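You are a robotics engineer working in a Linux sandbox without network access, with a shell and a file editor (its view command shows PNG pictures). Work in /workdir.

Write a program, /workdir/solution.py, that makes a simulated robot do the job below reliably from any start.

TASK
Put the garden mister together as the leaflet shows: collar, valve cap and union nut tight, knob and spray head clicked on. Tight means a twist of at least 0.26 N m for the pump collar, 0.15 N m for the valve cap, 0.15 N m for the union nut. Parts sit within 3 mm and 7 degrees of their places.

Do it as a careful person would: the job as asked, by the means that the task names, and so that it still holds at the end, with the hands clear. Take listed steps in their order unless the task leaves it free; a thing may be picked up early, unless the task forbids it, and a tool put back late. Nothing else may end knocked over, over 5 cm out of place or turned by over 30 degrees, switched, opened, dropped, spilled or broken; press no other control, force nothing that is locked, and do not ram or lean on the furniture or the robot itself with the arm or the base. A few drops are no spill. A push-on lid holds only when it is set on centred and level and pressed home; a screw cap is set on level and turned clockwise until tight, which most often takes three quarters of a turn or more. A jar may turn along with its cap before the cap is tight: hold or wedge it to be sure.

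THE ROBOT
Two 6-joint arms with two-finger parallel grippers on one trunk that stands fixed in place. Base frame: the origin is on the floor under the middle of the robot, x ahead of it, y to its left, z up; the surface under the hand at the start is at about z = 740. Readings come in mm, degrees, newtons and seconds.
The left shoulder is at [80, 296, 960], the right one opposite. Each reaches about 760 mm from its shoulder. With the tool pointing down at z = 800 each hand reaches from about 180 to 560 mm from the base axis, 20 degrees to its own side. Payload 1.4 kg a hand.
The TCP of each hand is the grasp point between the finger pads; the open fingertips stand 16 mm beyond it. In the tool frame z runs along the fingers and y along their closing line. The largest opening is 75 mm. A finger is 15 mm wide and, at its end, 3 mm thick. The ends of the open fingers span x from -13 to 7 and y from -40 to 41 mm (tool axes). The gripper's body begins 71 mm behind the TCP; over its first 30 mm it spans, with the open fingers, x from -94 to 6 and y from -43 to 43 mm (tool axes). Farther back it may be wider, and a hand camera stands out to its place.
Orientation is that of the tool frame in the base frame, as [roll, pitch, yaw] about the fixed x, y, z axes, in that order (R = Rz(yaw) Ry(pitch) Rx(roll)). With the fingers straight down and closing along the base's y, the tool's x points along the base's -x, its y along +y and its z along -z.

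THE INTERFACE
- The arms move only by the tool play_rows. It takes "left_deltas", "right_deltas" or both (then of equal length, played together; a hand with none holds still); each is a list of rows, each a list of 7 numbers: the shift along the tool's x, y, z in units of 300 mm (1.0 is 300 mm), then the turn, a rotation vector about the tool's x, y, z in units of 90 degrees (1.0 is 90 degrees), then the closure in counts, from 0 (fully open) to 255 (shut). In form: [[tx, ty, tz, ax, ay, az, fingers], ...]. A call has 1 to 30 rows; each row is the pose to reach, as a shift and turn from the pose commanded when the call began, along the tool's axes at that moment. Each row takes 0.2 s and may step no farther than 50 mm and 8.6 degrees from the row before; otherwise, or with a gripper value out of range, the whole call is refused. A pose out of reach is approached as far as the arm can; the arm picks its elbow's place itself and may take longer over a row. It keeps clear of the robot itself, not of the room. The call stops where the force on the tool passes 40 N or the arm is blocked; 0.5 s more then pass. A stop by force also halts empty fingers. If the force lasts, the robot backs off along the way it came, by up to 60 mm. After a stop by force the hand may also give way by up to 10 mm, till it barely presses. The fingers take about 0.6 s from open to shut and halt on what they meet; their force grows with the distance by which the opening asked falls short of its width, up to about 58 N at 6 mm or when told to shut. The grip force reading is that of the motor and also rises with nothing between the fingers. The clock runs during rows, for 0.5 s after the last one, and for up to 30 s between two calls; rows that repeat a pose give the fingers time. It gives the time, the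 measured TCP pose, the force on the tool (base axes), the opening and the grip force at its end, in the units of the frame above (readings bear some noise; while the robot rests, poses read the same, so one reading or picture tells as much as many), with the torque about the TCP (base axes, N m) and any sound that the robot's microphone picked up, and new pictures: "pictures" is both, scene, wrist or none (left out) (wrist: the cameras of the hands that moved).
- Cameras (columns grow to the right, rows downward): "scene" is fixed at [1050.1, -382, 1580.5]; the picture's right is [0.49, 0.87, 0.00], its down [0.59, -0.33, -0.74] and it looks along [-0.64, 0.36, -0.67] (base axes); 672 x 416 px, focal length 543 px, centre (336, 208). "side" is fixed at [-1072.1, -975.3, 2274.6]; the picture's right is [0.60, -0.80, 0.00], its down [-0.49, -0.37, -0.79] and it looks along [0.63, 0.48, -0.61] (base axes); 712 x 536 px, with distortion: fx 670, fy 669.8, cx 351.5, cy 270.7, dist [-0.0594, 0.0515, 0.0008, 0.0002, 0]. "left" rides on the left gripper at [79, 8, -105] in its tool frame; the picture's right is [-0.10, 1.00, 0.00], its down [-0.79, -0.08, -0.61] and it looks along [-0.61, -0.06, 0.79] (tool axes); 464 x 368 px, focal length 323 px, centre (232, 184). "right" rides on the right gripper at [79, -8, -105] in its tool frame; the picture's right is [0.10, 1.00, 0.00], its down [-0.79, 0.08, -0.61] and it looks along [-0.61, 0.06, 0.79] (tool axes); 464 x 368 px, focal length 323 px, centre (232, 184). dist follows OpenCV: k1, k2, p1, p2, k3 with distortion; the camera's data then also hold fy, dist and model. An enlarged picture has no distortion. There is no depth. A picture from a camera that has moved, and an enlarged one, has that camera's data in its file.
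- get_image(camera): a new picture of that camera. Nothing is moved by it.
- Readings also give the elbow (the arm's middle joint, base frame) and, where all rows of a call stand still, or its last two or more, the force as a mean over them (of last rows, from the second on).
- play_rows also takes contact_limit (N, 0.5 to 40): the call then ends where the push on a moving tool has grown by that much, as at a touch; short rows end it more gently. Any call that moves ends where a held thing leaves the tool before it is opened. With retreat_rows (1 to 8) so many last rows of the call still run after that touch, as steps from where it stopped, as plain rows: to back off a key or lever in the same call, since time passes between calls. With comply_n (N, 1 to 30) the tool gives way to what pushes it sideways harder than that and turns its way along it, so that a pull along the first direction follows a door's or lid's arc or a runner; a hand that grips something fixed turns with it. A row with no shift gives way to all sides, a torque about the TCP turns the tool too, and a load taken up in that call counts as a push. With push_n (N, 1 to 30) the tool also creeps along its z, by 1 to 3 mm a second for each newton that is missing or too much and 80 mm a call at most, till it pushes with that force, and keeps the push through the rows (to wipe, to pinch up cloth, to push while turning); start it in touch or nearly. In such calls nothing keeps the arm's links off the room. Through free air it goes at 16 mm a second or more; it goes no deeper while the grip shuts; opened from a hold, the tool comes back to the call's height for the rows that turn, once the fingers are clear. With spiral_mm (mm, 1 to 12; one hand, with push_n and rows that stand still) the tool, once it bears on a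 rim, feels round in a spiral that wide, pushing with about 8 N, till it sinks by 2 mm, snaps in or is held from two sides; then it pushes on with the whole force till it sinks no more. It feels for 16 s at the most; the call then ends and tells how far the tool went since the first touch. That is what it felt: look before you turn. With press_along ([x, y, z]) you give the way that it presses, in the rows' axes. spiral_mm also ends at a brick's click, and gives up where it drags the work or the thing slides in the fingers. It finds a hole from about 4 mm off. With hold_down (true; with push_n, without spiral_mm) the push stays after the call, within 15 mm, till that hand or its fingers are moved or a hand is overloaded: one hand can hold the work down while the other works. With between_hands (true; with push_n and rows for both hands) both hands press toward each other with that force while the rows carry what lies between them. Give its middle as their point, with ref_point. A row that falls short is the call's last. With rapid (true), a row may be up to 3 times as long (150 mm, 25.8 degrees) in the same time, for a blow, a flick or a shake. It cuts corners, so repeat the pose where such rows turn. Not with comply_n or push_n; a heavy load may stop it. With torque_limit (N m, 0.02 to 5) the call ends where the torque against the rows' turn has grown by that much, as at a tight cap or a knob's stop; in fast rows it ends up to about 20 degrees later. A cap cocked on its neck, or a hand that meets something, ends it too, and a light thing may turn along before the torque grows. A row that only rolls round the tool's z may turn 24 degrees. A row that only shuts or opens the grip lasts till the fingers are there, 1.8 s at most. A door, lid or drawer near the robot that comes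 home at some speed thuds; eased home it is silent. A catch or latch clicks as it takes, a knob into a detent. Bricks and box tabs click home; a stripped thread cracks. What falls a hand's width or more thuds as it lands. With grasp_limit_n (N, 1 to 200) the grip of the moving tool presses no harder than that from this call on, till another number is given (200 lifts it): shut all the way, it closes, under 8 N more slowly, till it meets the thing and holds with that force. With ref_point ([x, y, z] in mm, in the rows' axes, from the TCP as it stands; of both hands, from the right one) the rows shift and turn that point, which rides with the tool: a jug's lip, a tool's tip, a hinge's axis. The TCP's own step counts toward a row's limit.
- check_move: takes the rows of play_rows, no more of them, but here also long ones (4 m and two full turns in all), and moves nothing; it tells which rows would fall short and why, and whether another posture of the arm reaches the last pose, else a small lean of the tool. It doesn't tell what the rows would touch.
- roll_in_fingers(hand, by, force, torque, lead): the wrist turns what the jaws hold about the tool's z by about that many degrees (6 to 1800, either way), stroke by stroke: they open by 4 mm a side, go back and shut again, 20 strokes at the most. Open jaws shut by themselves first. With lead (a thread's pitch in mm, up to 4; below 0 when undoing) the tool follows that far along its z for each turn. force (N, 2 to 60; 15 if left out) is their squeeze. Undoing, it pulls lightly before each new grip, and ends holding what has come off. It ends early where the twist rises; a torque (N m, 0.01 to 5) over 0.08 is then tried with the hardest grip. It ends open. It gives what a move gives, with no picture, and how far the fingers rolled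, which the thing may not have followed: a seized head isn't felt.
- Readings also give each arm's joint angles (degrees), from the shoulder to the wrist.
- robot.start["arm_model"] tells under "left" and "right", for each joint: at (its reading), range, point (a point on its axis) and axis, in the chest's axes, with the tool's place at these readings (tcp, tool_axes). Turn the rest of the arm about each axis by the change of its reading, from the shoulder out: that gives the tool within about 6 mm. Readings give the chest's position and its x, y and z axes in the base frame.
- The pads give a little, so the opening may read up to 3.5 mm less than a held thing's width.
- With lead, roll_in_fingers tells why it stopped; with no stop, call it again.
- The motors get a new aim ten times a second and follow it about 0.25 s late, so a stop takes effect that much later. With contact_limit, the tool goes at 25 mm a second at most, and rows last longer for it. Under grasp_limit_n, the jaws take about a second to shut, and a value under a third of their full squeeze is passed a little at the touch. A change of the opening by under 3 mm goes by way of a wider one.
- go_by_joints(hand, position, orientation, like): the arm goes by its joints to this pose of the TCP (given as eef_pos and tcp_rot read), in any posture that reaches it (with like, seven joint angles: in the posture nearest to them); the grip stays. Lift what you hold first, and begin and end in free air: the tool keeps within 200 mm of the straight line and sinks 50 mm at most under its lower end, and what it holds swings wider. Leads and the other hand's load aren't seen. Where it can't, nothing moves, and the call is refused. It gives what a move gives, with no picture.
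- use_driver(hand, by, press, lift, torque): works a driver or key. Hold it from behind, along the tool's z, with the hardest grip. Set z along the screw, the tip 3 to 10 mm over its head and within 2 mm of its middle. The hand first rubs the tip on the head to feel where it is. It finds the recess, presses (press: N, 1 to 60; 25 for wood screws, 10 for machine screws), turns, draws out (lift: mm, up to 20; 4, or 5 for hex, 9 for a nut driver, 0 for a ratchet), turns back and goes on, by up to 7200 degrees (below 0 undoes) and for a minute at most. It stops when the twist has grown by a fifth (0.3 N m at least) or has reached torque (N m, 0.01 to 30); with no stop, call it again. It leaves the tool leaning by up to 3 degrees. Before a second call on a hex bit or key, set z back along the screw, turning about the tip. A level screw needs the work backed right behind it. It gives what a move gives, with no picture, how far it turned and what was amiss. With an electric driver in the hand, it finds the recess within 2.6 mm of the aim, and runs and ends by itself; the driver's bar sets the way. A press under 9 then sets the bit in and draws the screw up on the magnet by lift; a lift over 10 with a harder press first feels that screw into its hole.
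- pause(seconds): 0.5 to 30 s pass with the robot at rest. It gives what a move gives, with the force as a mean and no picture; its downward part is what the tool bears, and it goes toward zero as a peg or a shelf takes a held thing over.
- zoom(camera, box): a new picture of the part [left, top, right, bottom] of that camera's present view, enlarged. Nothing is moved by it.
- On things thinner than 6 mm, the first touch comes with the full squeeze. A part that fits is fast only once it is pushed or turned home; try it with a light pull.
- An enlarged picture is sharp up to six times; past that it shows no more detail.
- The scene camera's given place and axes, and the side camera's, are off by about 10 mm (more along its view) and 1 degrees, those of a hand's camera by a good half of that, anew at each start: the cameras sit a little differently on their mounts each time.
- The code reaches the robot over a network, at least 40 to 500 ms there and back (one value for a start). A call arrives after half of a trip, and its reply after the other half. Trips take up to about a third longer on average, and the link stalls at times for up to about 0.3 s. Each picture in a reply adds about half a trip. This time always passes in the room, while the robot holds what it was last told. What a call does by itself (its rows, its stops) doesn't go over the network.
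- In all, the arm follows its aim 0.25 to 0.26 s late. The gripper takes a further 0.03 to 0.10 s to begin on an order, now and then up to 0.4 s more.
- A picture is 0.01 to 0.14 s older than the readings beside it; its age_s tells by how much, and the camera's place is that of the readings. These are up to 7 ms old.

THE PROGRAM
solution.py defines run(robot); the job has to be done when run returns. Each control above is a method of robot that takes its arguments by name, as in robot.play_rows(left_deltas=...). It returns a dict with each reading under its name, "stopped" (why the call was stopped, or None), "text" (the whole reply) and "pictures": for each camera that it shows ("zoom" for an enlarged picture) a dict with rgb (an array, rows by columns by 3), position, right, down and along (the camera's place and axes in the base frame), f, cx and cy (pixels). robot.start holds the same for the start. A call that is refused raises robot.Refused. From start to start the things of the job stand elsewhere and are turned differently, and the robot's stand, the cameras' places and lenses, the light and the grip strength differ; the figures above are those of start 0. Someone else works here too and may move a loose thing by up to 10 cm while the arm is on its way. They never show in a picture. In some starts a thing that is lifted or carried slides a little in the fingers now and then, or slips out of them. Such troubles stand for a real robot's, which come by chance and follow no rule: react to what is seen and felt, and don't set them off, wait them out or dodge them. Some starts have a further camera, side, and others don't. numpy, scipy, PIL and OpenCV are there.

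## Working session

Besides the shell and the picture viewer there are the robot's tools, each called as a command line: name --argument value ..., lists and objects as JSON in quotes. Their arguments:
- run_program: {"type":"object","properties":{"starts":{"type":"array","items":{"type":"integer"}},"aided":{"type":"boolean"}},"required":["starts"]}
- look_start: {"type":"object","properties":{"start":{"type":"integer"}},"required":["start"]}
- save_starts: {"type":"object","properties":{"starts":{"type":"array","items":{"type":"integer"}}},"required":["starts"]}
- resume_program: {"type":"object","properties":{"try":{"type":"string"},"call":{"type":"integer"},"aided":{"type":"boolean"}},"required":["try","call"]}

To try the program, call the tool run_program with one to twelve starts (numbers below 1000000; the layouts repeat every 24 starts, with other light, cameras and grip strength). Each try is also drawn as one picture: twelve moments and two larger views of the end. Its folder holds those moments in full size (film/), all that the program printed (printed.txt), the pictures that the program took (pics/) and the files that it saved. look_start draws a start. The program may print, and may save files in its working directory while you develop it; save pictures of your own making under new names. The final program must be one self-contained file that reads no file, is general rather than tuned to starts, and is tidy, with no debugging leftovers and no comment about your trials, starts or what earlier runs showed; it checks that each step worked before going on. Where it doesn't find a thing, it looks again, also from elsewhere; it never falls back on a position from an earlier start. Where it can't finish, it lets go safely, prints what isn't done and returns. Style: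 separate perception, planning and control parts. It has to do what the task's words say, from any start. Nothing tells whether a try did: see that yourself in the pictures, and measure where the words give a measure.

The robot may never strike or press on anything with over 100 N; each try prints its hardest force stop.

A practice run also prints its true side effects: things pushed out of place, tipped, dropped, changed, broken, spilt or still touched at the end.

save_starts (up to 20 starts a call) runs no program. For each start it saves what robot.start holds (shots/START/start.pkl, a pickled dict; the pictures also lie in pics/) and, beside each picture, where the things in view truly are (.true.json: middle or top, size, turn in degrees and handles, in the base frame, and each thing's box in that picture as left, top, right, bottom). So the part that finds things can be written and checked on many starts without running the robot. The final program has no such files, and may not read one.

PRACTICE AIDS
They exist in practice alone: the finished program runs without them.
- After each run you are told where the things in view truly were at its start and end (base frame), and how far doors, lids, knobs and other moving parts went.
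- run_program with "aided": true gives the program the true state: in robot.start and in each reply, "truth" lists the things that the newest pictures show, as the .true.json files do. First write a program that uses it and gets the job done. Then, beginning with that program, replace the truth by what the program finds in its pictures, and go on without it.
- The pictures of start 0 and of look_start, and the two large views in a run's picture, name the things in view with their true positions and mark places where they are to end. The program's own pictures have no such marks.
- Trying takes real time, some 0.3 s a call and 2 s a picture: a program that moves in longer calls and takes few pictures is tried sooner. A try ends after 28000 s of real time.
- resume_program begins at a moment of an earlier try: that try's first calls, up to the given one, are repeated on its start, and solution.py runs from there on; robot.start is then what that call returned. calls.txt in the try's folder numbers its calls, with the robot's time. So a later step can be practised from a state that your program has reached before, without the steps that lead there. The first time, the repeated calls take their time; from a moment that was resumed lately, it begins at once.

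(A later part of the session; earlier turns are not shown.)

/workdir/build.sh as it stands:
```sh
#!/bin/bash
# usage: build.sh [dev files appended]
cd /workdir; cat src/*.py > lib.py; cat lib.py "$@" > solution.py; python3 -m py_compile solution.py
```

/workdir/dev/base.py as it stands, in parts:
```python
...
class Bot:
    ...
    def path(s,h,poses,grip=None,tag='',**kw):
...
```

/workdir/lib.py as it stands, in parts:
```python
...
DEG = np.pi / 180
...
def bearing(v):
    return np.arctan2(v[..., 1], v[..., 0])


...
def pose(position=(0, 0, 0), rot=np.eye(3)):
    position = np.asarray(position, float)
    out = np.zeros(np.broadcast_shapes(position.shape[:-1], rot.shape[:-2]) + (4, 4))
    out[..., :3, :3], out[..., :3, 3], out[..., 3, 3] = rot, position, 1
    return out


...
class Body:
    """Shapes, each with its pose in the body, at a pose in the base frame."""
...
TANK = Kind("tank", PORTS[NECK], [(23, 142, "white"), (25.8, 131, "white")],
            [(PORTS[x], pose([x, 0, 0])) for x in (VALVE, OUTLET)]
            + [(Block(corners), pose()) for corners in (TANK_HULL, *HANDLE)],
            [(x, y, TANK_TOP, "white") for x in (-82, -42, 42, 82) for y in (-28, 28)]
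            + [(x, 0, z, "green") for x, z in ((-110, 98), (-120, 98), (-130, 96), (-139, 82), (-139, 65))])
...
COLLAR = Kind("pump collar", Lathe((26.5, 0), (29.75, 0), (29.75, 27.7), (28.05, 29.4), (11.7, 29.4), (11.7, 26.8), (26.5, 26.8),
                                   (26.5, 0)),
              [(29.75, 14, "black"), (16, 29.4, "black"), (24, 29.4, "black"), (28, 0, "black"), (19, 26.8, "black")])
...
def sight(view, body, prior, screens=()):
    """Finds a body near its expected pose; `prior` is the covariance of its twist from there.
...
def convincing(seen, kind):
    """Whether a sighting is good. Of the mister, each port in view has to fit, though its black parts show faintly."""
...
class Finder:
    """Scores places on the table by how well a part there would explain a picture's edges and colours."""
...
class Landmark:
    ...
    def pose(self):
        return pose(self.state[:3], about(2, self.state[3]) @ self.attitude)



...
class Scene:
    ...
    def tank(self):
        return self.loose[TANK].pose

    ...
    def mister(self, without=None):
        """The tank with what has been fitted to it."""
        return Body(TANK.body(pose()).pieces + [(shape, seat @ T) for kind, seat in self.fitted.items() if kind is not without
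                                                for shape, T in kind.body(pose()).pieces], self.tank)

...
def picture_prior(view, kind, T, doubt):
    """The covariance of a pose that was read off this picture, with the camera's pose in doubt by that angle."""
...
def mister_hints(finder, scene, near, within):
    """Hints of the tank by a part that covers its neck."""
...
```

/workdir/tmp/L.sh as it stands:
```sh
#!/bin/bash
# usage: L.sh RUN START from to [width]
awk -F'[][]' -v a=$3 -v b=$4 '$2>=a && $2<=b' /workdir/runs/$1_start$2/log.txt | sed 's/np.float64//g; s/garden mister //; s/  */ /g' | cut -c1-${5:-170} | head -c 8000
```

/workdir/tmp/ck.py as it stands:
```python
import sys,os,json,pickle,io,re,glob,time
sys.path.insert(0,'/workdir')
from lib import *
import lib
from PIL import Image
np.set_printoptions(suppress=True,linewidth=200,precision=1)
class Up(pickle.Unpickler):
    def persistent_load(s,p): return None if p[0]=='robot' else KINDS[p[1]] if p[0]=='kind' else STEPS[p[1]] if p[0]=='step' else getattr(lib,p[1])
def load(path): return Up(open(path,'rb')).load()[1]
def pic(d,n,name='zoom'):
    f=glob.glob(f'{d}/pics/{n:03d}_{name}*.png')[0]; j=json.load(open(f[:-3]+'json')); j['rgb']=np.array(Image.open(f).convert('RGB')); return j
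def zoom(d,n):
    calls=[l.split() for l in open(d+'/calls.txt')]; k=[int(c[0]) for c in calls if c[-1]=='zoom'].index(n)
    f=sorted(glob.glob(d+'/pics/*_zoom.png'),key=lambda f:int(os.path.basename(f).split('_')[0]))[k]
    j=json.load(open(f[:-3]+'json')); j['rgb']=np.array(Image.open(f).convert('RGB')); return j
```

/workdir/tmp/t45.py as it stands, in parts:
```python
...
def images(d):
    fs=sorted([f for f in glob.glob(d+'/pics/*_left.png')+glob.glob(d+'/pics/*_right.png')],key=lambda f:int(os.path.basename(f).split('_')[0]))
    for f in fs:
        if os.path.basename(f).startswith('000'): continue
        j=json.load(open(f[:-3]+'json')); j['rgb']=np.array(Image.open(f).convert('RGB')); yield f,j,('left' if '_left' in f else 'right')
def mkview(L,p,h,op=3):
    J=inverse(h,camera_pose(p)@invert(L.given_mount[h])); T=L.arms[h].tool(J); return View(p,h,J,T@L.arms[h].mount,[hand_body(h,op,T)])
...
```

```bash
cd /workdir/tmp; cat > t53.py <<'EOF'
from t45 import *
d='/workdir/runs/036_start2'; job=load(d+'/ck_fail_collar.pkl'); sc=job.scene
print('believed',sc.tank[:2,3],bearing(sc.tank[:3,0])/DEG, sc.fitted[COLLAR][2,3])
for k,(f,p,h) in enumerate(images(d)):
    if not 22<k<50: continue
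    F=Finder(mkview(job.link,p,h)); H=mister_hints(F,sc,sc.tank[:3,3],125); out=[]
    for x in H:
        T=x.pose; seen=sight(F.view,Body(sc.mister().pieces,T),picture_prior(F.view,TANK,T,1*DEG))
        out.append(f'{x.score:.2f} {T[:2,3].round()} {bearing(T[:3,0])/DEG:.0f}'+(f' q{seen.quality:.2f} {convincing(seen,TANK)} {bearing(seen.pose[:3,0])/DEG:.0f}' if seen else ''))
    print(os.path.basename(f),out)
EOF
python3 t53.py
```

```text
believed [493.3 -54.4] -150.79237935078635 131.5355008047643
1430_right.png ['0.28 [494. -46.] -144 q0.56 True -148']
1438_right.png ['0.48 [492. -50.] 172 q0.65 True 168', '0.40 [ 485. -118.] -155 q0.23 False -156']
1444_right.png ['0.44 [ 512. -133.] -116 q0.29 False -112']
1452_left.png []
1460_right.png []
1468_left.png []
1476_left.png ['0.39 [523. -10.] 8 q0.27 False 12']
1484_right.png ['0.40 [ 538. -144.] -114 q0.25 False -104']
1492_right.png []
1501_right.png ['0.67 [492. -51.] 154 q0.67 True 165', '0.44 [ 443. -136.] -63 q0.22 False -58']
1509_right.png []
1517_left.png []
1523_right.png ['0.44 [555. -89.] -122 q0.30 False -122', '0.40 [ 470. -142.] -161 q0.22 False -160']
1531_right.png ['0.63 [491. -55.] 77 q0.49 True 76', '0.45 [ 459. -117.] 29 q0.27 False 35']
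1539_right.png []
1545_left.png []
1553_left.png ['0.55 [473.  -9.] 168 q0.32 False 166', '0.47 [436.  43.] -100 q0.34 False -99']
1561_left.png []
1569_left.png []
1577_left.png []
1585_left.png ['0.45 [437.  15.] 88 q0.25 False 84', '0.43 [ 454. -126.] -73 q0.32 False -75']
1594_left.png []
1602_right.png []
1610_left.png []
1616_left.png []
1684_right.png []
1690_right.png ['0.56 [491. -47.] 176 q0.64 True 169', '0.35 [ 553. -146.] -161 q0.22 False -169']
```

```bash
cd /workdir
./build.sh dev/h.py
```

```text
(no output)
```

run_program --starts '[24,28,32,33]' --aided true

```text
start 24: the program ran to its end; ended at 1628 s after 950 calls; force stops 0; side effects: none; picture: runs/039_start24/film.png
truly, at the start (base frame, mm): garden mister tank middle [437.0, 165.0, 811.0], turned 14.0 degrees; neck seal middle [398.0, 380.0, 748.0], turned -152.0 degrees; pump barrel middle [611.0, 451.0, 794.0], turned -40.0 degrees; pump plunger middle [537.0, 342.0, 811.0], turned -30.0 degrees; guide bush middle [649.0, 89.0, 752.0], turned -75.0 degrees; valve pin middle [340.0, -218.0, 763.0], turned -21.0 degrees; valve spring middle [337.0, -287.0, 754.0], turned -162.0 degrees; dip tube middle [575.0, -157.0, 802.0], turned -88.0 degrees; riser pipe middle [519.0, -6.0, 777.0], turned -99.0 degrees; pump collar middle [368.0, 455.0, 759.0], turned -85.0 degrees; pump knob middle [404.0, 289.0, 759.0], turned -97.0 degrees; valve cap middle [364.0, 28.0, 751.0], turned -81.0 degrees; union nut middle [506.0, -314.0, 757.0], turned 148.0 degrees; spray head middle [460.0, -218.0, 759.0], turned 119.0 degrees; parts tray middle [477.0, 408.0, 746.0], turned -85.0 degrees; parts tray middle [478.0, -231.0, 757.0], turned -88.0 degrees
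truly, at the end (base frame, mm): garden mister tank middle [435.0, 172.0, 811.0], turned 13.0 degrees; neck seal middle [461.0, 178.0, 882.0], turned 158.0 degrees; pump barrel middle [461.0, 178.0, 845.0], turned -53.0 degrees; pump plunger middle [461.0, 179.0, 866.0], turned -56.0 degrees; guide bush middle [460.0, 179.0, 899.0], turned -137.0 degrees; valve pin middle [527.0, 193.0, 875.0], turned 11.0 degrees; valve spring middle [527.0, 193.0, 873.0], turned -62.0 degrees; dip tube middle [394.0, 163.0, 824.0], turned -65.0 degrees; riser pipe middle [394.0, 163.0, 914.0], turned -87.0 degrees; pump collar middle [461.0, 178.0, 886.0], turned 38.0 degrees; pump knob middle [461.0, 179.0, 933.0], turned -44.0 degrees; valve cap middle [527.0, 193.0, 876.0], turned 124.0 degrees; union nut middle [394.0, 163.0, 878.0], turned 10.0 degrees; spray head middle [393.0, 176.0, 952.0], turned -173.0 degrees; parts tray middle [477.0, 408.0, 746.0], turned -85.0 degrees; parts tray middle [478.0, -231.0, 757.0], turned -88.0 degrees
Trouble: the left arm was stopped on its way.
Trouble: the spray head is not where it was.
Trouble: there is no free way for the arm.
The mister is put together.

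start 28: the program ran to its end; ended at 1777 s after 1026 calls; force stops 0; side effects: none; picture: runs/039_start28/film.png
truly, at the start (base frame, mm): garden mister tank middle [460.0, 42.0, 811.0], turned 52.0 degrees; neck seal middle [434.0, 319.0, 748.0], turned 69.0 degrees; pump barrel middle [601.0, 433.0, 794.0], turned -12.0 degrees; pump plunger middle [531.0, 361.0, 811.0], turned -141.0 degrees; guide bush middle [276.0, 100.0, 752.0], turned -140.0 degrees; valve pin middle [381.0, -208.0, 763.0], turned -128.0 degrees; valve spring middle [311.0, 173.0, 750.0], turned 40.0 degrees; dip tube middle [535.0, -220.0, 802.0], turned -90.0 degrees; riser pipe middle [466.0, -316.0, 781.0], turned 9.0 degrees; pump collar middle [343.0, 417.0, 759.0], turned -80.0 degrees; pump knob middle [390.0, 533.0, 755.0], turned -63.0 degrees; valve cap middle [469.0, -484.0, 751.0], turned -74.0 degrees; union nut middle [505.0, -382.0, 757.0], turned -124.0 degrees; spray head middle [516.0, -132.0, 755.0], turned -125.0 degrees; parts tray middle [466.0, 384.0, 746.0], turned -91.0 degrees; parts tray middle [435.0, -290.0, 757.0], turned -90.0 degrees
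truly, at the end (base frame, mm): garden mister tank middle [462.0, 44.0, 811.0], turned 54.0 degrees; pump barrel middle [477.0, 65.0, 845.0], turned -70.0 degrees; pump plunger middle [476.0, 65.0, 866.0], turned -172.0 degrees; guide bush middle [477.0, 65.0, 899.0], turned -113.0 degrees; valve pin middle [518.0, 120.0, 875.0], turned -97.0 degrees; valve spring middle [517.0, 120.0, 873.0], turned 97.0 degrees; dip tube middle [437.0, 10.0, 824.0], turned -55.0 degrees; riser pipe middle [437.0, 10.0, 914.0], turned 51.0 degrees; pump collar middle [477.0, 65.0, 886.0], turned 68.0 degrees; pump knob middle [476.0, 65.0, 933.0], turned -173.0 degrees; valve cap middle [518.0, 120.0, 876.0], turned 142.0 degrees; union nut middle [437.0, 10.0, 878.0], turned 88.0 degrees; spray head middle [447.0, 3.0, 952.0], turned 53.0 degrees; parts tray middle [466.0, 384.0, 746.0], turned -91.0 degrees; parts tray middle [435.0, -290.0, 757.0], turned -90.0 degrees
The mister is put together.

start 32: the program ran to its end; ended at 2290 s after 1201 calls; force stops 0; side effects: none; picture: runs/039_start32/film.png
truly, at the start (base frame, mm): garden mister tank middle [509.0, -25.0, 811.0], turned -89.0 degrees; neck seal middle [400.0, 279.0, 748.0], turned -31.0 degrees; pump barrel middle [557.0, 331.0, 794.0], turned 145.0 degrees; pump plunger middle [568.0, 228.0, 811.0], turned -36.0 degrees; guide bush middle [626.0, 429.0, 752.0], turned 169.0 degrees; valve pin middle [457.0, -446.0, 763.0], turned -64.0 degrees; valve spring middle [274.0, 31.0, 750.0], turned 141.0 degrees; dip tube middle [525.0, -309.0, 802.0], turned -85.0 degrees; riser pipe middle [357.0, 16.0, 777.0], turned 151.0 degrees; pump collar middle [310.0, 304.0, 759.0],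 turned -168.0 degrees; pump knob middle [405.0, 368.0, 759.0], turned -101.0 degrees; valve cap middle [297.0, -326.0, 755.0], turned -92.0 degrees; union nut middle [407.0, -9.0, 753.0], turned -150.0 degrees; spray head middle [292.0, -69.0, 755.0], turned 101.0 degrees; parts tray middle [431.0, -388.0, 757.0], turned -85.0 degrees; parts tray middle [422.0, 281.0, 746.0], turned -91.0 degrees
truly, at the end (base frame, mm): garden mister tank middle [507.0, -28.0, 811.0], turned -90.0 degrees; neck seal middle [508.0, -54.0, 882.0], turned -59.0 degrees; pump barrel middle [508.0, -54.0, 845.0], turned 120.0 degrees; pump plunger middle [508.0, -53.0, 866.0], turned -61.0 degrees; guide bush middle [508.0, -54.0, 899.0], turned 134.0 degrees; valve pin middle [508.0, -122.0, 875.0], turned -23.0 degrees; valve spring middle [508.0, -122.0, 873.0], turned 78.0 degrees; dip tube middle [507.0, 14.0, 824.0], turned -74.0 degrees; riser pipe middle [507.0, 15.0, 914.0], turned 164.0 degrees; pump collar middle [507.0, -54.0, 886.0], turned -50.0 degrees; pump knob middle [508.0, -53.0, 933.0], turned -137.0 degrees; valve cap middle [508.0, -122.0, 876.0], turned 34.0 degrees; union nut middle [507.0, 14.0, 878.0], turned 53.0 degrees; spray head middle [494.0, 14.0, 952.0], turned -89.0 degrees; parts tray middle [431.0, -388.0, 757.0], turned -85.0 degrees; parts tray middle [422.0, 281.0, 746.0], turned -91.0 degrees
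Trouble: the pump barrel and the tank do not show as expected.
Trouble: the right arm was stopped on its way.
Trouble: the tank does not show where it was.
Trouble: the left arm was stopped on its way.
The mister is put together.

start 33: the program ran to its end; ended at 1662 s after 1091 calls; force stops 0; side effects: none; picture: runs/039_start33/film.png
truly, at the start (base frame, mm): garden mister tank middle [528.0, 47.0, 811.0], turned -83.0 degrees; neck seal middle [348.0, 323.0, 748.0], turned -76.0 degrees; pump barrel middle [546.0, 236.0, 790.0], turned 126.0 degrees; pump plunger middle [399.0, 191.0, 808.0], turned -32.0 degrees; guide bush middle [372.0, 112.0, 752.0], turned -130.0 degrees; valve pin middle [302.0, -278.0, 759.0], turned -62.0 degrees; valve spring middle [313.0, 191.0, 750.0], turned -11.0 degrees; dip tube middle [591.0, -199.0, 802.0], turned -91.0 degrees; riser pipe middle [545.0, -326.0, 781.0], turned 139.0 degrees; pump collar middle [389.0, 454.0, 759.0], turned 78.0 degrees; pump knob middle [532.0, 564.0, 755.0], turned 102.0 degrees; valve cap middle [445.0, -158.0, 755.0], turned -73.0 degrees; union nut middle [379.0, -78.0, 753.0], turned -62.0 degrees; spray head middle [348.0, -326.0, 759.0], turned -176.0 degrees; parts tray middle [490.0, -267.0, 757.0], turned -91.0 degrees; parts tray middle [463.0, 417.0, 746.0], turned -91.0 degrees
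truly, at the end (base frame, mm): garden mister tank middle [526.0, 43.0, 811.0], turned -90.0 degrees; neck seal middle [526.0, 16.0, 882.0], turned 171.0 degrees; pump barrel middle [526.0, 16.0, 845.0], turned 117.0 degrees; pump plunger middle [526.0, 16.0, 866.0], turned -62.0 degrees; guide bush middle [526.0, 16.0, 899.0], turned -91.0 degrees; valve pin middle [526.0, -52.0, 875.0], turned -101.0 degrees; valve spring middle [526.0, -52.0, 873.0], turned -113.0 degrees; riser pipe middle [526.0, 84.0, 914.0], turned 176.0 degrees; pump collar middle [526.0, 17.0, 886.0], turned 169.0 degrees; pump knob middle [526.0, 16.0, 933.0], turned -3.0 degrees; valve cap middle [526.0, -51.0, 876.0], turned 37.0 degrees; union nut middle [526.0, 85.0, 878.0], turned 107.0 degrees; spray head middle [514.0, 84.0, 952.0], turned -91.0 degrees; parts tray middle [463.0, 417.0, 746.0], turned -91.0 degrees; parts tray middle [490.0, -267.0, 757.0], turned -91.0 degrees
Trouble: the tank does not show where it was.
The mister is put together.
```

```bash
cd /workdir; for s in 24 32 33; do echo "--- $s"; grep -E "TROUBLE|SEARCH|PUTDOWN|MOVED|FAILED|!!" runs/039_start$s/log.txt | grep -v "changed by as much" | grep -v "heard" | cut -c1-260 | head -24; done; grep -E "=====.*head" runs/039_start24/log.txt
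```

```text
--- 24
[62] TROUBLE the left arm was stopped on its way ([421.0, 61.0, 745.0], [734.0, 756.0], -20.0, 97)
[96] SEARCH ['valve pin'] missing [] 28 calls 56s true ([420.0, 62.0, 745.0], [734.0, 756.0], -24.0, 97)
[403] MOVED spray head [460.0, -218.0, 759.0] -> [514.0, -186.0, 759.0] tilt 0
[765] MOVED garden mister tank [437.0, 166.0, 811.0] -> [437.0, 171.0, 813.0] tilt 2
[765] MOVED neck seal [463.0, 171.0, 882.0] -> [462.0, 178.0, 884.0] tilt 2
[765] MOVED pump barrel [463.0, 171.0, 845.0] -> [462.0, 177.0, 847.0] tilt 2
[765] MOVED pump plunger [463.0, 171.0, 867.0] -> [462.0, 178.0, 868.0] tilt 2
[765] MOVED guide bush [463.0, 171.0, 899.0] -> [462.0, 179.0, 901.0] tilt 2
[765] MOVED valve pin [530.0, 183.0, 875.0] -> [528.0, 191.0, 877.0] tilt 2
[765] MOVED valve spring [530.0, 183.0, 873.0] -> [528.0, 192.0, 875.0] tilt 2
[765] MOVED riser pipe [396.0, 159.0, 914.0] -> [395.0, 166.0, 915.0] tilt 2
[765] MOVED pump collar [463.0, 171.0, 894.0] -> [462.0, 179.0, 896.0] tilt 2
[765] MOVED valve cap [530.0, 183.0, 876.0] -> [528.0, 192.0, 878.0] tilt 2
[765] MOVED union nut [396.0, 158.0, 878.0] -> [395.0, 164.0, 880.0] tilt 2
[865] TROUBLE the spray head is not where it was ([514.0, -186.0, 759.0], [744.0, 774.0], 118.0, 0)
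[869] SEARCH ['spray head'] missing [] 3 calls 3s true ([514.0, -186.0, 759.0], [744.0, 774.0], 118.0, 0)
[882] TROUBLE there is no free way for the arm ([399.0, 178.0, 990.0], [974.0, 1005.0], 176.0, 1)
--- 32
[660] TROUBLE the pump barrel and the tank do not show as expected ([502.0, -55.0, 940.0], [890.0, 990.0], 127.0, 0)
[855]   !! stopped in row 12 (right hand): the held thing left the tool; the commanded pose is now the measured one []
[855] TROUBLE the right arm was stopped on its way ([516.0, 291.0, 774.0], [733.0, 814.0], -131.0, 90)
[881] SEARCH ['pump collar'] missing [] 20 calls 29s true ([562.0, 344.0, 773.0], [744.0, 802.0], 139.0, 90)
[932] TROUBLE the tank does not show where it was ([507.0, -55.0, 894.0], [879.0, 909.0], 143.0, 0)
[1088] PUTDOWN right [340. -60. 740.] tilt 0
[1110]   !! stopped in row 1 (left hand): the held thing left the tool; the commanded pose is now the measured one []
[1110] TROUBLE the left arm was stopped on its way ([338.0, -22.0, 749.0], [735.0, 764.0], -133.0, 90)
[1124] SEARCH ['spray head'] missing [] 9 calls 13s true ([338.0, -22.0, 749.0], [735.0, 764.0], -133.0, 90)
--- 33
[483] TROUBLE the tank does not show where it was ([520.0, 90.0, 883.0], [871.0, 896.0], -33.0, 0)
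[1010] PUTDOWN right [340. -40. 740.] tilt 0
[862] ===== spray head ('right', 0, 0, -0.0, False) at [ 451.  -223.6  758.8] tilt 0 true ([514.0, -186.0, 759.0], [744.0, 774.0], 118.0, 0) 3s
[869] ===== spray head ('right', 50, 0, -2.5, True) at [ 505.  -192.6  758.9] tilt 0 true ([514.0, -186.0, 759.0], [744.0, 774.0], 118.0, 0) 3s
```

```bash
cd /workdir; tmp/L.sh 039 24 860 915 210; grep -n "spray head" runs/039_start24/log.txt | head -12 | cut -c1-200;  tmp/L.sh 039 24 52 64 250;
```

```text
[861] inspect left tank [463.4 181.8 740. ] 0.50/0.8 [-2.1 -2.3 -0.2]
[862] SEAT pump collar 0.61/0.8 [-0.1 -0.1 0.2] true -0.3 0 
[862] DONE pump collar 548s clock 1443.7 tank ([436.0, 172.0, 811.0], 13.0) 
[862] checkpoint collar
[862] ===== spray head ('right', 0, 0, -0.0, False) at [ 451. -223.6 758.8] tilt 0 true ([514.0, -186.0, 759.0], [744.0, 774.0], 118.0, 0) 3s
[864] inspect right spray head [ 451. -223.6 744. ] 0.01/1.0 REJECT
[865] inspect right spray head [ 451. -223.6 744. ] 0.04/0.8 REJECT
[865] TROUBLE the spray head is not where it was ([514.0, -186.0, 759.0], [744.0, 774.0], 118.0, 0)
[868] inspect right spray head [ 505.4 -190.3 742. ] 0.48/0.6 [-0.6 -2.4 2. ]
[868] hint spray head 0.49 [ 505.4 -190.3 756.9] tilt 0 -> ((0.48), array([ 504.9, -192.7, 758.8]), 0)
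[869] inspect right spray head [ 503.1 -193.2 771.7] 0.66/0.4 [ 1.6 0.3 -0.6]
[869] hint spray head 0.53 [ 503.1 -193.2 756.9] tilt 180 -> None
[869] SEARCH ['spray head'] missing [] 3 calls 3s true ([514.0, -186.0, 759.0], [744.0, 774.0], 118.0, 0)
[869] ===== spray head ('right', 50, 0, -2.5, True) at [ 505. -192.6 758.9] tilt 0 true ([514.0, -186.0, 759.0], [744.0, 774.0], 118.0, 0) 3s
[871] inspect right spray head [ 505. -192.6 744. ] 0.49/1.0 [ 1.3 0.8 -0.7]
[873] inspect right spray head [ 506.2 -191.8 743.3] 0.49/1.0 [-0.1 1.9 -0.8]
[877] grip right 20.4 {'grasp_limit_n': 40} 38.9 [-0.5 -0.2 2.1]
[880] load spray head 0.45/0.9 0.30/0.8 [0. 0. 0.] [-0. -0. -0.] w 20.4 true ([516.0, -187.0, 787.0], [772.0, 802.0], 119.0, 1)
[882] TROUBLE there is no free way for the arm ([399.0, 178.0, 990.0], [974.0, 1005.0], 176.0, 1)
[886] inspect left tank [460.5 179.9 740. ] 0.57/0.4 [1.7 0.9 1.3]
[887] load spray head 0.50/0.9 0.42/0.9 [-0.2 0.3 2. ] [-0.2 1.8 -0.1] w 20.4 true ([399.0, 179.0, 989.0], [973.0, 1004.0], 176.0, 1)
[891] WATCH spray head ['right', 'left'] None
[892] load spray head 0.53/0.9 0.47/0.9 [-0.3 -0.1 0. ] [ 0.1 -0.1 -0.1] w 20.4 true ([395.0, 177.0, 984.0], [969.0, 1000.0], 176.0, 1)
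[894] align None right 0.65/0.2 0.65/0.9 left 0.54/0.7 0.51/0.7 [ 0.3 1. -2.5 0. -0.1 0.3] [-1.1 -0.8 0.2 0.4 0. -0. ] [ -1.3 0.4 -0.3 0.3 0.2 -11.5]
[894] align None right 0.65/0.2 0.61/0.8 left 0.54/0.7 0.51/0.7 [ 0.3 0.9 -2.5 0. -0.1 0.4] [-1.1 -0.8 0.2 0.4 0. -0. ] [-1.3 0.3 -0.3 0.3 0.3 -4.8]
[894] align None right 0.65/0.2 0.39/0.9 left 0.54/0.7 0.41/0.6 [ 0.3 1.2 -2.5 0.1 -0.1 0.1] [-1.2 -0.9 0.2 0.4 -0.1 0. ] [-0.7 0.5 -0.4 -0.3 -2.3 0.2]
[894] align None right 0.65/0.2 0.60/0.8 left 0.54/0.7 0.51/0.7 [ 0.3 0.7 -2.4 0. -0.1 0.5] [-1. -0.8 0.2 0.4 0. -0.1] [-1.5 0.1 -0.3 0.2 0. 1.2]
[894] align None right 0.65/0.2 0.58/0.9 left 0.54/0.7 0.46/0.6 [ 0.3 0.9 -2.5 0. -0.1 0.2] [-1.3 -0.9 0.3 0.4 -0. 0. ] [-1.1 0.8 -0.2 0.2 0.2 4. ]
[900] align 955.0 right 0.94/0.0 0.60/0.9 left 0.48/0.4 0.50/0.6 [-0.3 0.3 -2.6 0.2 -0.2 0.4] [-1.4 -1.4 0.7 0.5 -0. 0.1] [ -1.8 0.7 -0. 0.2 -0. -11.4]
[906] align 955.0 right 0.86/0.1 0.59/0.9 left 0.49/0.4 0.47/0.7 [-0.9 -0.4 -1.5 0.2 -0.2 0.4] [-1. -0.9 0.2 0.5 -0. -0.1] [ -3.5 1.1 -1.2 0.3 -0. -11.5]
[911] feel sink 205 short 1.5 doubt 0.25 F [0.9 0.3 0.5] M [0.02, 0.0, 0.06] w 20.7 g 39.6
[912] feel sink 201 short 2.4 doubt 0.25 F [-1. -0.8 2.3] M [-0.03, -0.02, 0.01] w 20.7 g 38.6
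[913] press right 8 True [0.7 2.5 6.8] [399.2 151.8 968.8]
[914] !! None ['heard: snap']
[915] press right 14 False [ 0.8 -0.4 5.2] [398.3 153.3 967.1]
1:[23] inspect right spray head [ 453.5 -224.7  742. ] 0.82/1.0 [-1.9 -3.2  3.3]
2:[23]   hint spray head 0.86 [ 453.5 -224.7  756.9] tilt 0 -> (np.float64(0.82), array([ 451.7, -227.9,  760.2]), 1)
188:[403] MOVED spray head [460.0, -218.0, 759.0] -> [514.0, -186.0, 759.0] tilt 0
416:[862] ===== spray head ('right', 0, 0, -0.0, False) at [ 451.  -223.6  758.8] tilt 0 true ([514.0, -186.0, 759.0], [744.0, 774.0], 118.0, 0) 3s
417:[864] inspect right spray head [ 451.  -223.6  744. ] 0.01/1.0 REJECT
418:[865] inspect right spray head [ 451.  -223.6  744. ] 0.04/0.8 REJECT
419:[865] TROUBLE the spray head is not where it was ([514.0, -186.0, 759.0], [744.0, 774.0], 118.0, 0)
420:[868] inspect right spray head [ 505.4 -190.3  742. ] 0.48/0.6 [-0.6 -2.4  2. ]
421:[868]   hint spray head 0.49 [ 505.4 -190.3  756.9] tilt 0 -> (np.float64(0.48), array([ 504.9, -192.7,  758.8]), 0)
422:[869] inspect right spray head [ 503.1 -193.2  771.7] 0.66/0.4 [ 1.6  0.3 -0.6]
423:[869]   hint spray head 0.53 [ 503.1 -193.2  756.9] tilt 180 -> None
424:[869] SEARCH ['spray head'] missing [] 3 calls 3s true ([514.0, -186.0, 759.0], [744.0, 774.0], 118.0, 0)
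[52] inspect left valve pin [ 341.9 -216.8 748.1] 0.75/1.0 [-2. -1. 0.]
[58] grip left 4.8 {'grasp_limit_n': 20} 20.0 [-0.1 -0.5 0.3]
[61] load valve pin 0.65/0.8 0.65/0.8 [-1.9 -0.5 1.8] [ 0.4 0.8 -0.3] w 4.8 true ([340.0, -219.0, 791.0], [772.0, 810.0], -21.0, 1)
[62] !! stopped in row 18 (left hand): the held thing left the tool; the commanded pose is now the measured one ['heard: thud']
[62] TROUBLE the left arm was stopped on its way ([421.0, 61.0, 745.0], [734.0, 756.0], -20.0, 97)
```

```bash
cd /workdir; tmp/L.sh 039 24 752 775 200 | grep -v MOVED; echo; tmp/L.sh 039 32 640 668 200; echo; tmp/L.sh 039 32 922 945 160; echo; tmp/L.sh 039 33 474 496 160
```

```text
[752] feel sink 150 short 1.3 doubt 0.26 F [0.8 0.5 0.2] M [0.02, -0.01, 0.02] w 58.1 g 29.0
[753] feel sink 138 short 1.6 doubt 0.27 F [-0.1 0. 0.2] M [-0.02, 0.02, -0.01] w 58.1 g 28.2
[757] inspect left tank [462.5 175.2 740. ] 0.51/0.8 [ 0.4 -1.9 1.1]
[758] SEAT pump collar 0.64/0.8 [ 0.4 -0.3 7.4] true 7.7 0 
[765] grip right 18.4 {'grasp_limit_n': 45.0} 39.4 [ 1. -0.2 1. ]
[766] truth
[766] HOLD right H40 w 18.4 [ 1. -0.2 1. ] ([437.0, 166.0, 811.0], 11.0) ([437.0, 171.0, 813.0], 12.0)
[768] inspect left tank [462.1 173.6 740. ] 0.43/0.9 [0.7 5.2 2.7]
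[773] grip left 57.5 {'grasp_limit_n': 45.0} 39.8 [3.2 0.2 5.2]
[774] twist 0.05 yaw 95 F [-1.1 0.5 0.5] [1.6 0.1 0.6]
[775] twist 0.10 yaw 40 F [ 0.1 -0.2 2.6] [ 1.1 0.3 -1.1]
[775] turned 120 to go 795 [0.0, 0.05] idle 0.07 pin [ 0.9 -1.2 -0.2]

[640] grip left 50.0 {'grasp_limit_n': 25} 21.2 [-0.7 -0.6 1. ]
[642] load pump barrel 0.78/0.8 0.77/0.8 [ 0.8 -0. 0.2] [ 0.1 0.4 -0.2] w 50.0 true ([556.0, 331.0, 820.0], [770.0, 871.0], 144.0, 0)
[645] WATCH pump barrel ['left', 'right'] None
[646] load pump barrel 0.65/0.7 0.44/0.7 [-2.5 -0.1 2.4] [-0.2 0.6 0.2] w 49.2 true ([505.0, -58.0, 956.0], [905.0, 1007.0], 128.0, 1)
[648] align None left 0.69/0.7 right 0.54/0.8 0.55/0.8 [-0.5 -2.7 -2.3 0.2 0.1 -0. ] [ 0.2 -0.5 0.6 -0.4 -0.2 0.1] [ 0.6 -0. -0.5 0. 0. -0. ]
[654] align 895.7 left 0.75/0.1 right 0.45/0.4 0.83/0.2 [ 0.1 -2. -1.1 0.3 -0. -0. ] [ 0.3 -0.8 0.6 -0.3 -0.3 0.2] [ 0.8 -0.1 -0.6 -0. 0. 0.1]
[660] align 895.7 left 0.67/0.1 right 0.36/0.3 0.80/0.2 MISS [-0.6 -2.6 -1.8 0.3 0.1 -0.1] [ 0.2 -0.3 0.5 -0.4 -0.2 0.1] [ 0.7 -0.1 -0.5 -0. 0. -0. ]
[660] TROUBLE the pump barrel and the tank do not show as expected ([502.0, -55.0, 940.0], [890.0, 990.0], 127.0, 0)
[664] inspect right tank [503.6 -57.1 740. ] 0.42/0.8 [-2.6 -0.8 -0.8]
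[665] load pump barrel 0.69/0.7 0.50/0.7 [-0.4 -0. 0.7] [ 0. 0.1 -0. ] w 49.2 true ([503.0, -56.0, 960.0], [910.0, 1010.0], 127.0, 0)
[667] WATCH pump barrel ['left', 'right'] None
[668] load pump barrel 0.71/0.7 0.43/0.7 [-0.3 -0. 0. ] [-0. -0.1 0. ] w 49.2 true ([499.0, -60.0, 954.0], [903.0, 1004.0], 123.0, 1)

[926] grip left 17.6 {'grasp_limit_n': 45.0} 45.3 [1.5 0.4 3. ]
[927] truth
[927] HOLD left H0 w 17.6 [1.5 0.4 3. ] ([506.0, -29.0, 811.0], -88.0) ([506.0, -29.0, 811.0], -88.0)
[929] inspect right tank [502.9 -55.5 740. ] 0.42/0.7 REJECT
[930] inspect right tank [502.9 -55.5 740. ] 0.42/0.7 REJECT
[931] inspect right tank [502.9 -55.5 740. ] 0.56/0.9 [ 3.2 -2.6 -1.6]
[932] inspect right tank [506.2 -58.1 738.4] 0.45/0.7 REJECT
[932] TROUBLE the tank does not show where it was ([507.0, -55.0, 894.0], [879.0, 909.0], 143.0, 0)
[939] inspect left tank [502.9 -55.5 740. ] 0.53/0.6 [ 3.5 -5.4 4.2]
[940] inspect left tank [506.9 -57.9 740. ] 0.53/0.6 [-0.1 -2.9 4.1]
[941] SEAT pump collar 0.61/0.6 [-0.3 -0.8 8.1] true 7.7 0 

[478] press right 15.0 True [ 0.1 0.3 16.7] [498.8 -61.3 868.2]
[479] truth
[479] HOLD right P-0.6 w 0.0 [ 0.1 0.3 16.7] ([524.0, 48.0, 811.0], -85.0) ([524.0, 48.0, 811.0], -85.0)
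[481] inspect left tank [521.1 22.3 740. ] 0.54/0.8 REJECT
[482] inspect left tank [521.1 22.3 740. ] 0.52/0.8 REJECT
[483] inspect left tank [521.1 22.3 740. ] 0.51/0.8 REJECT
[483] TROUBLE the tank does not show where it was ([520.0, 90.0, 883.0], [871.0, 896.0], -33.0, 0)
[493] inspect left tank [521.1 22.3 740. ] 0.64/0.6 [-1. 1.7 1.5]
[494] inspect left tank [519.9 25.2 740. ] 0.64/0.6 [ 0.2 -1.1 1.6]
[495] SEAT union nut none None true 5.1 0 
```

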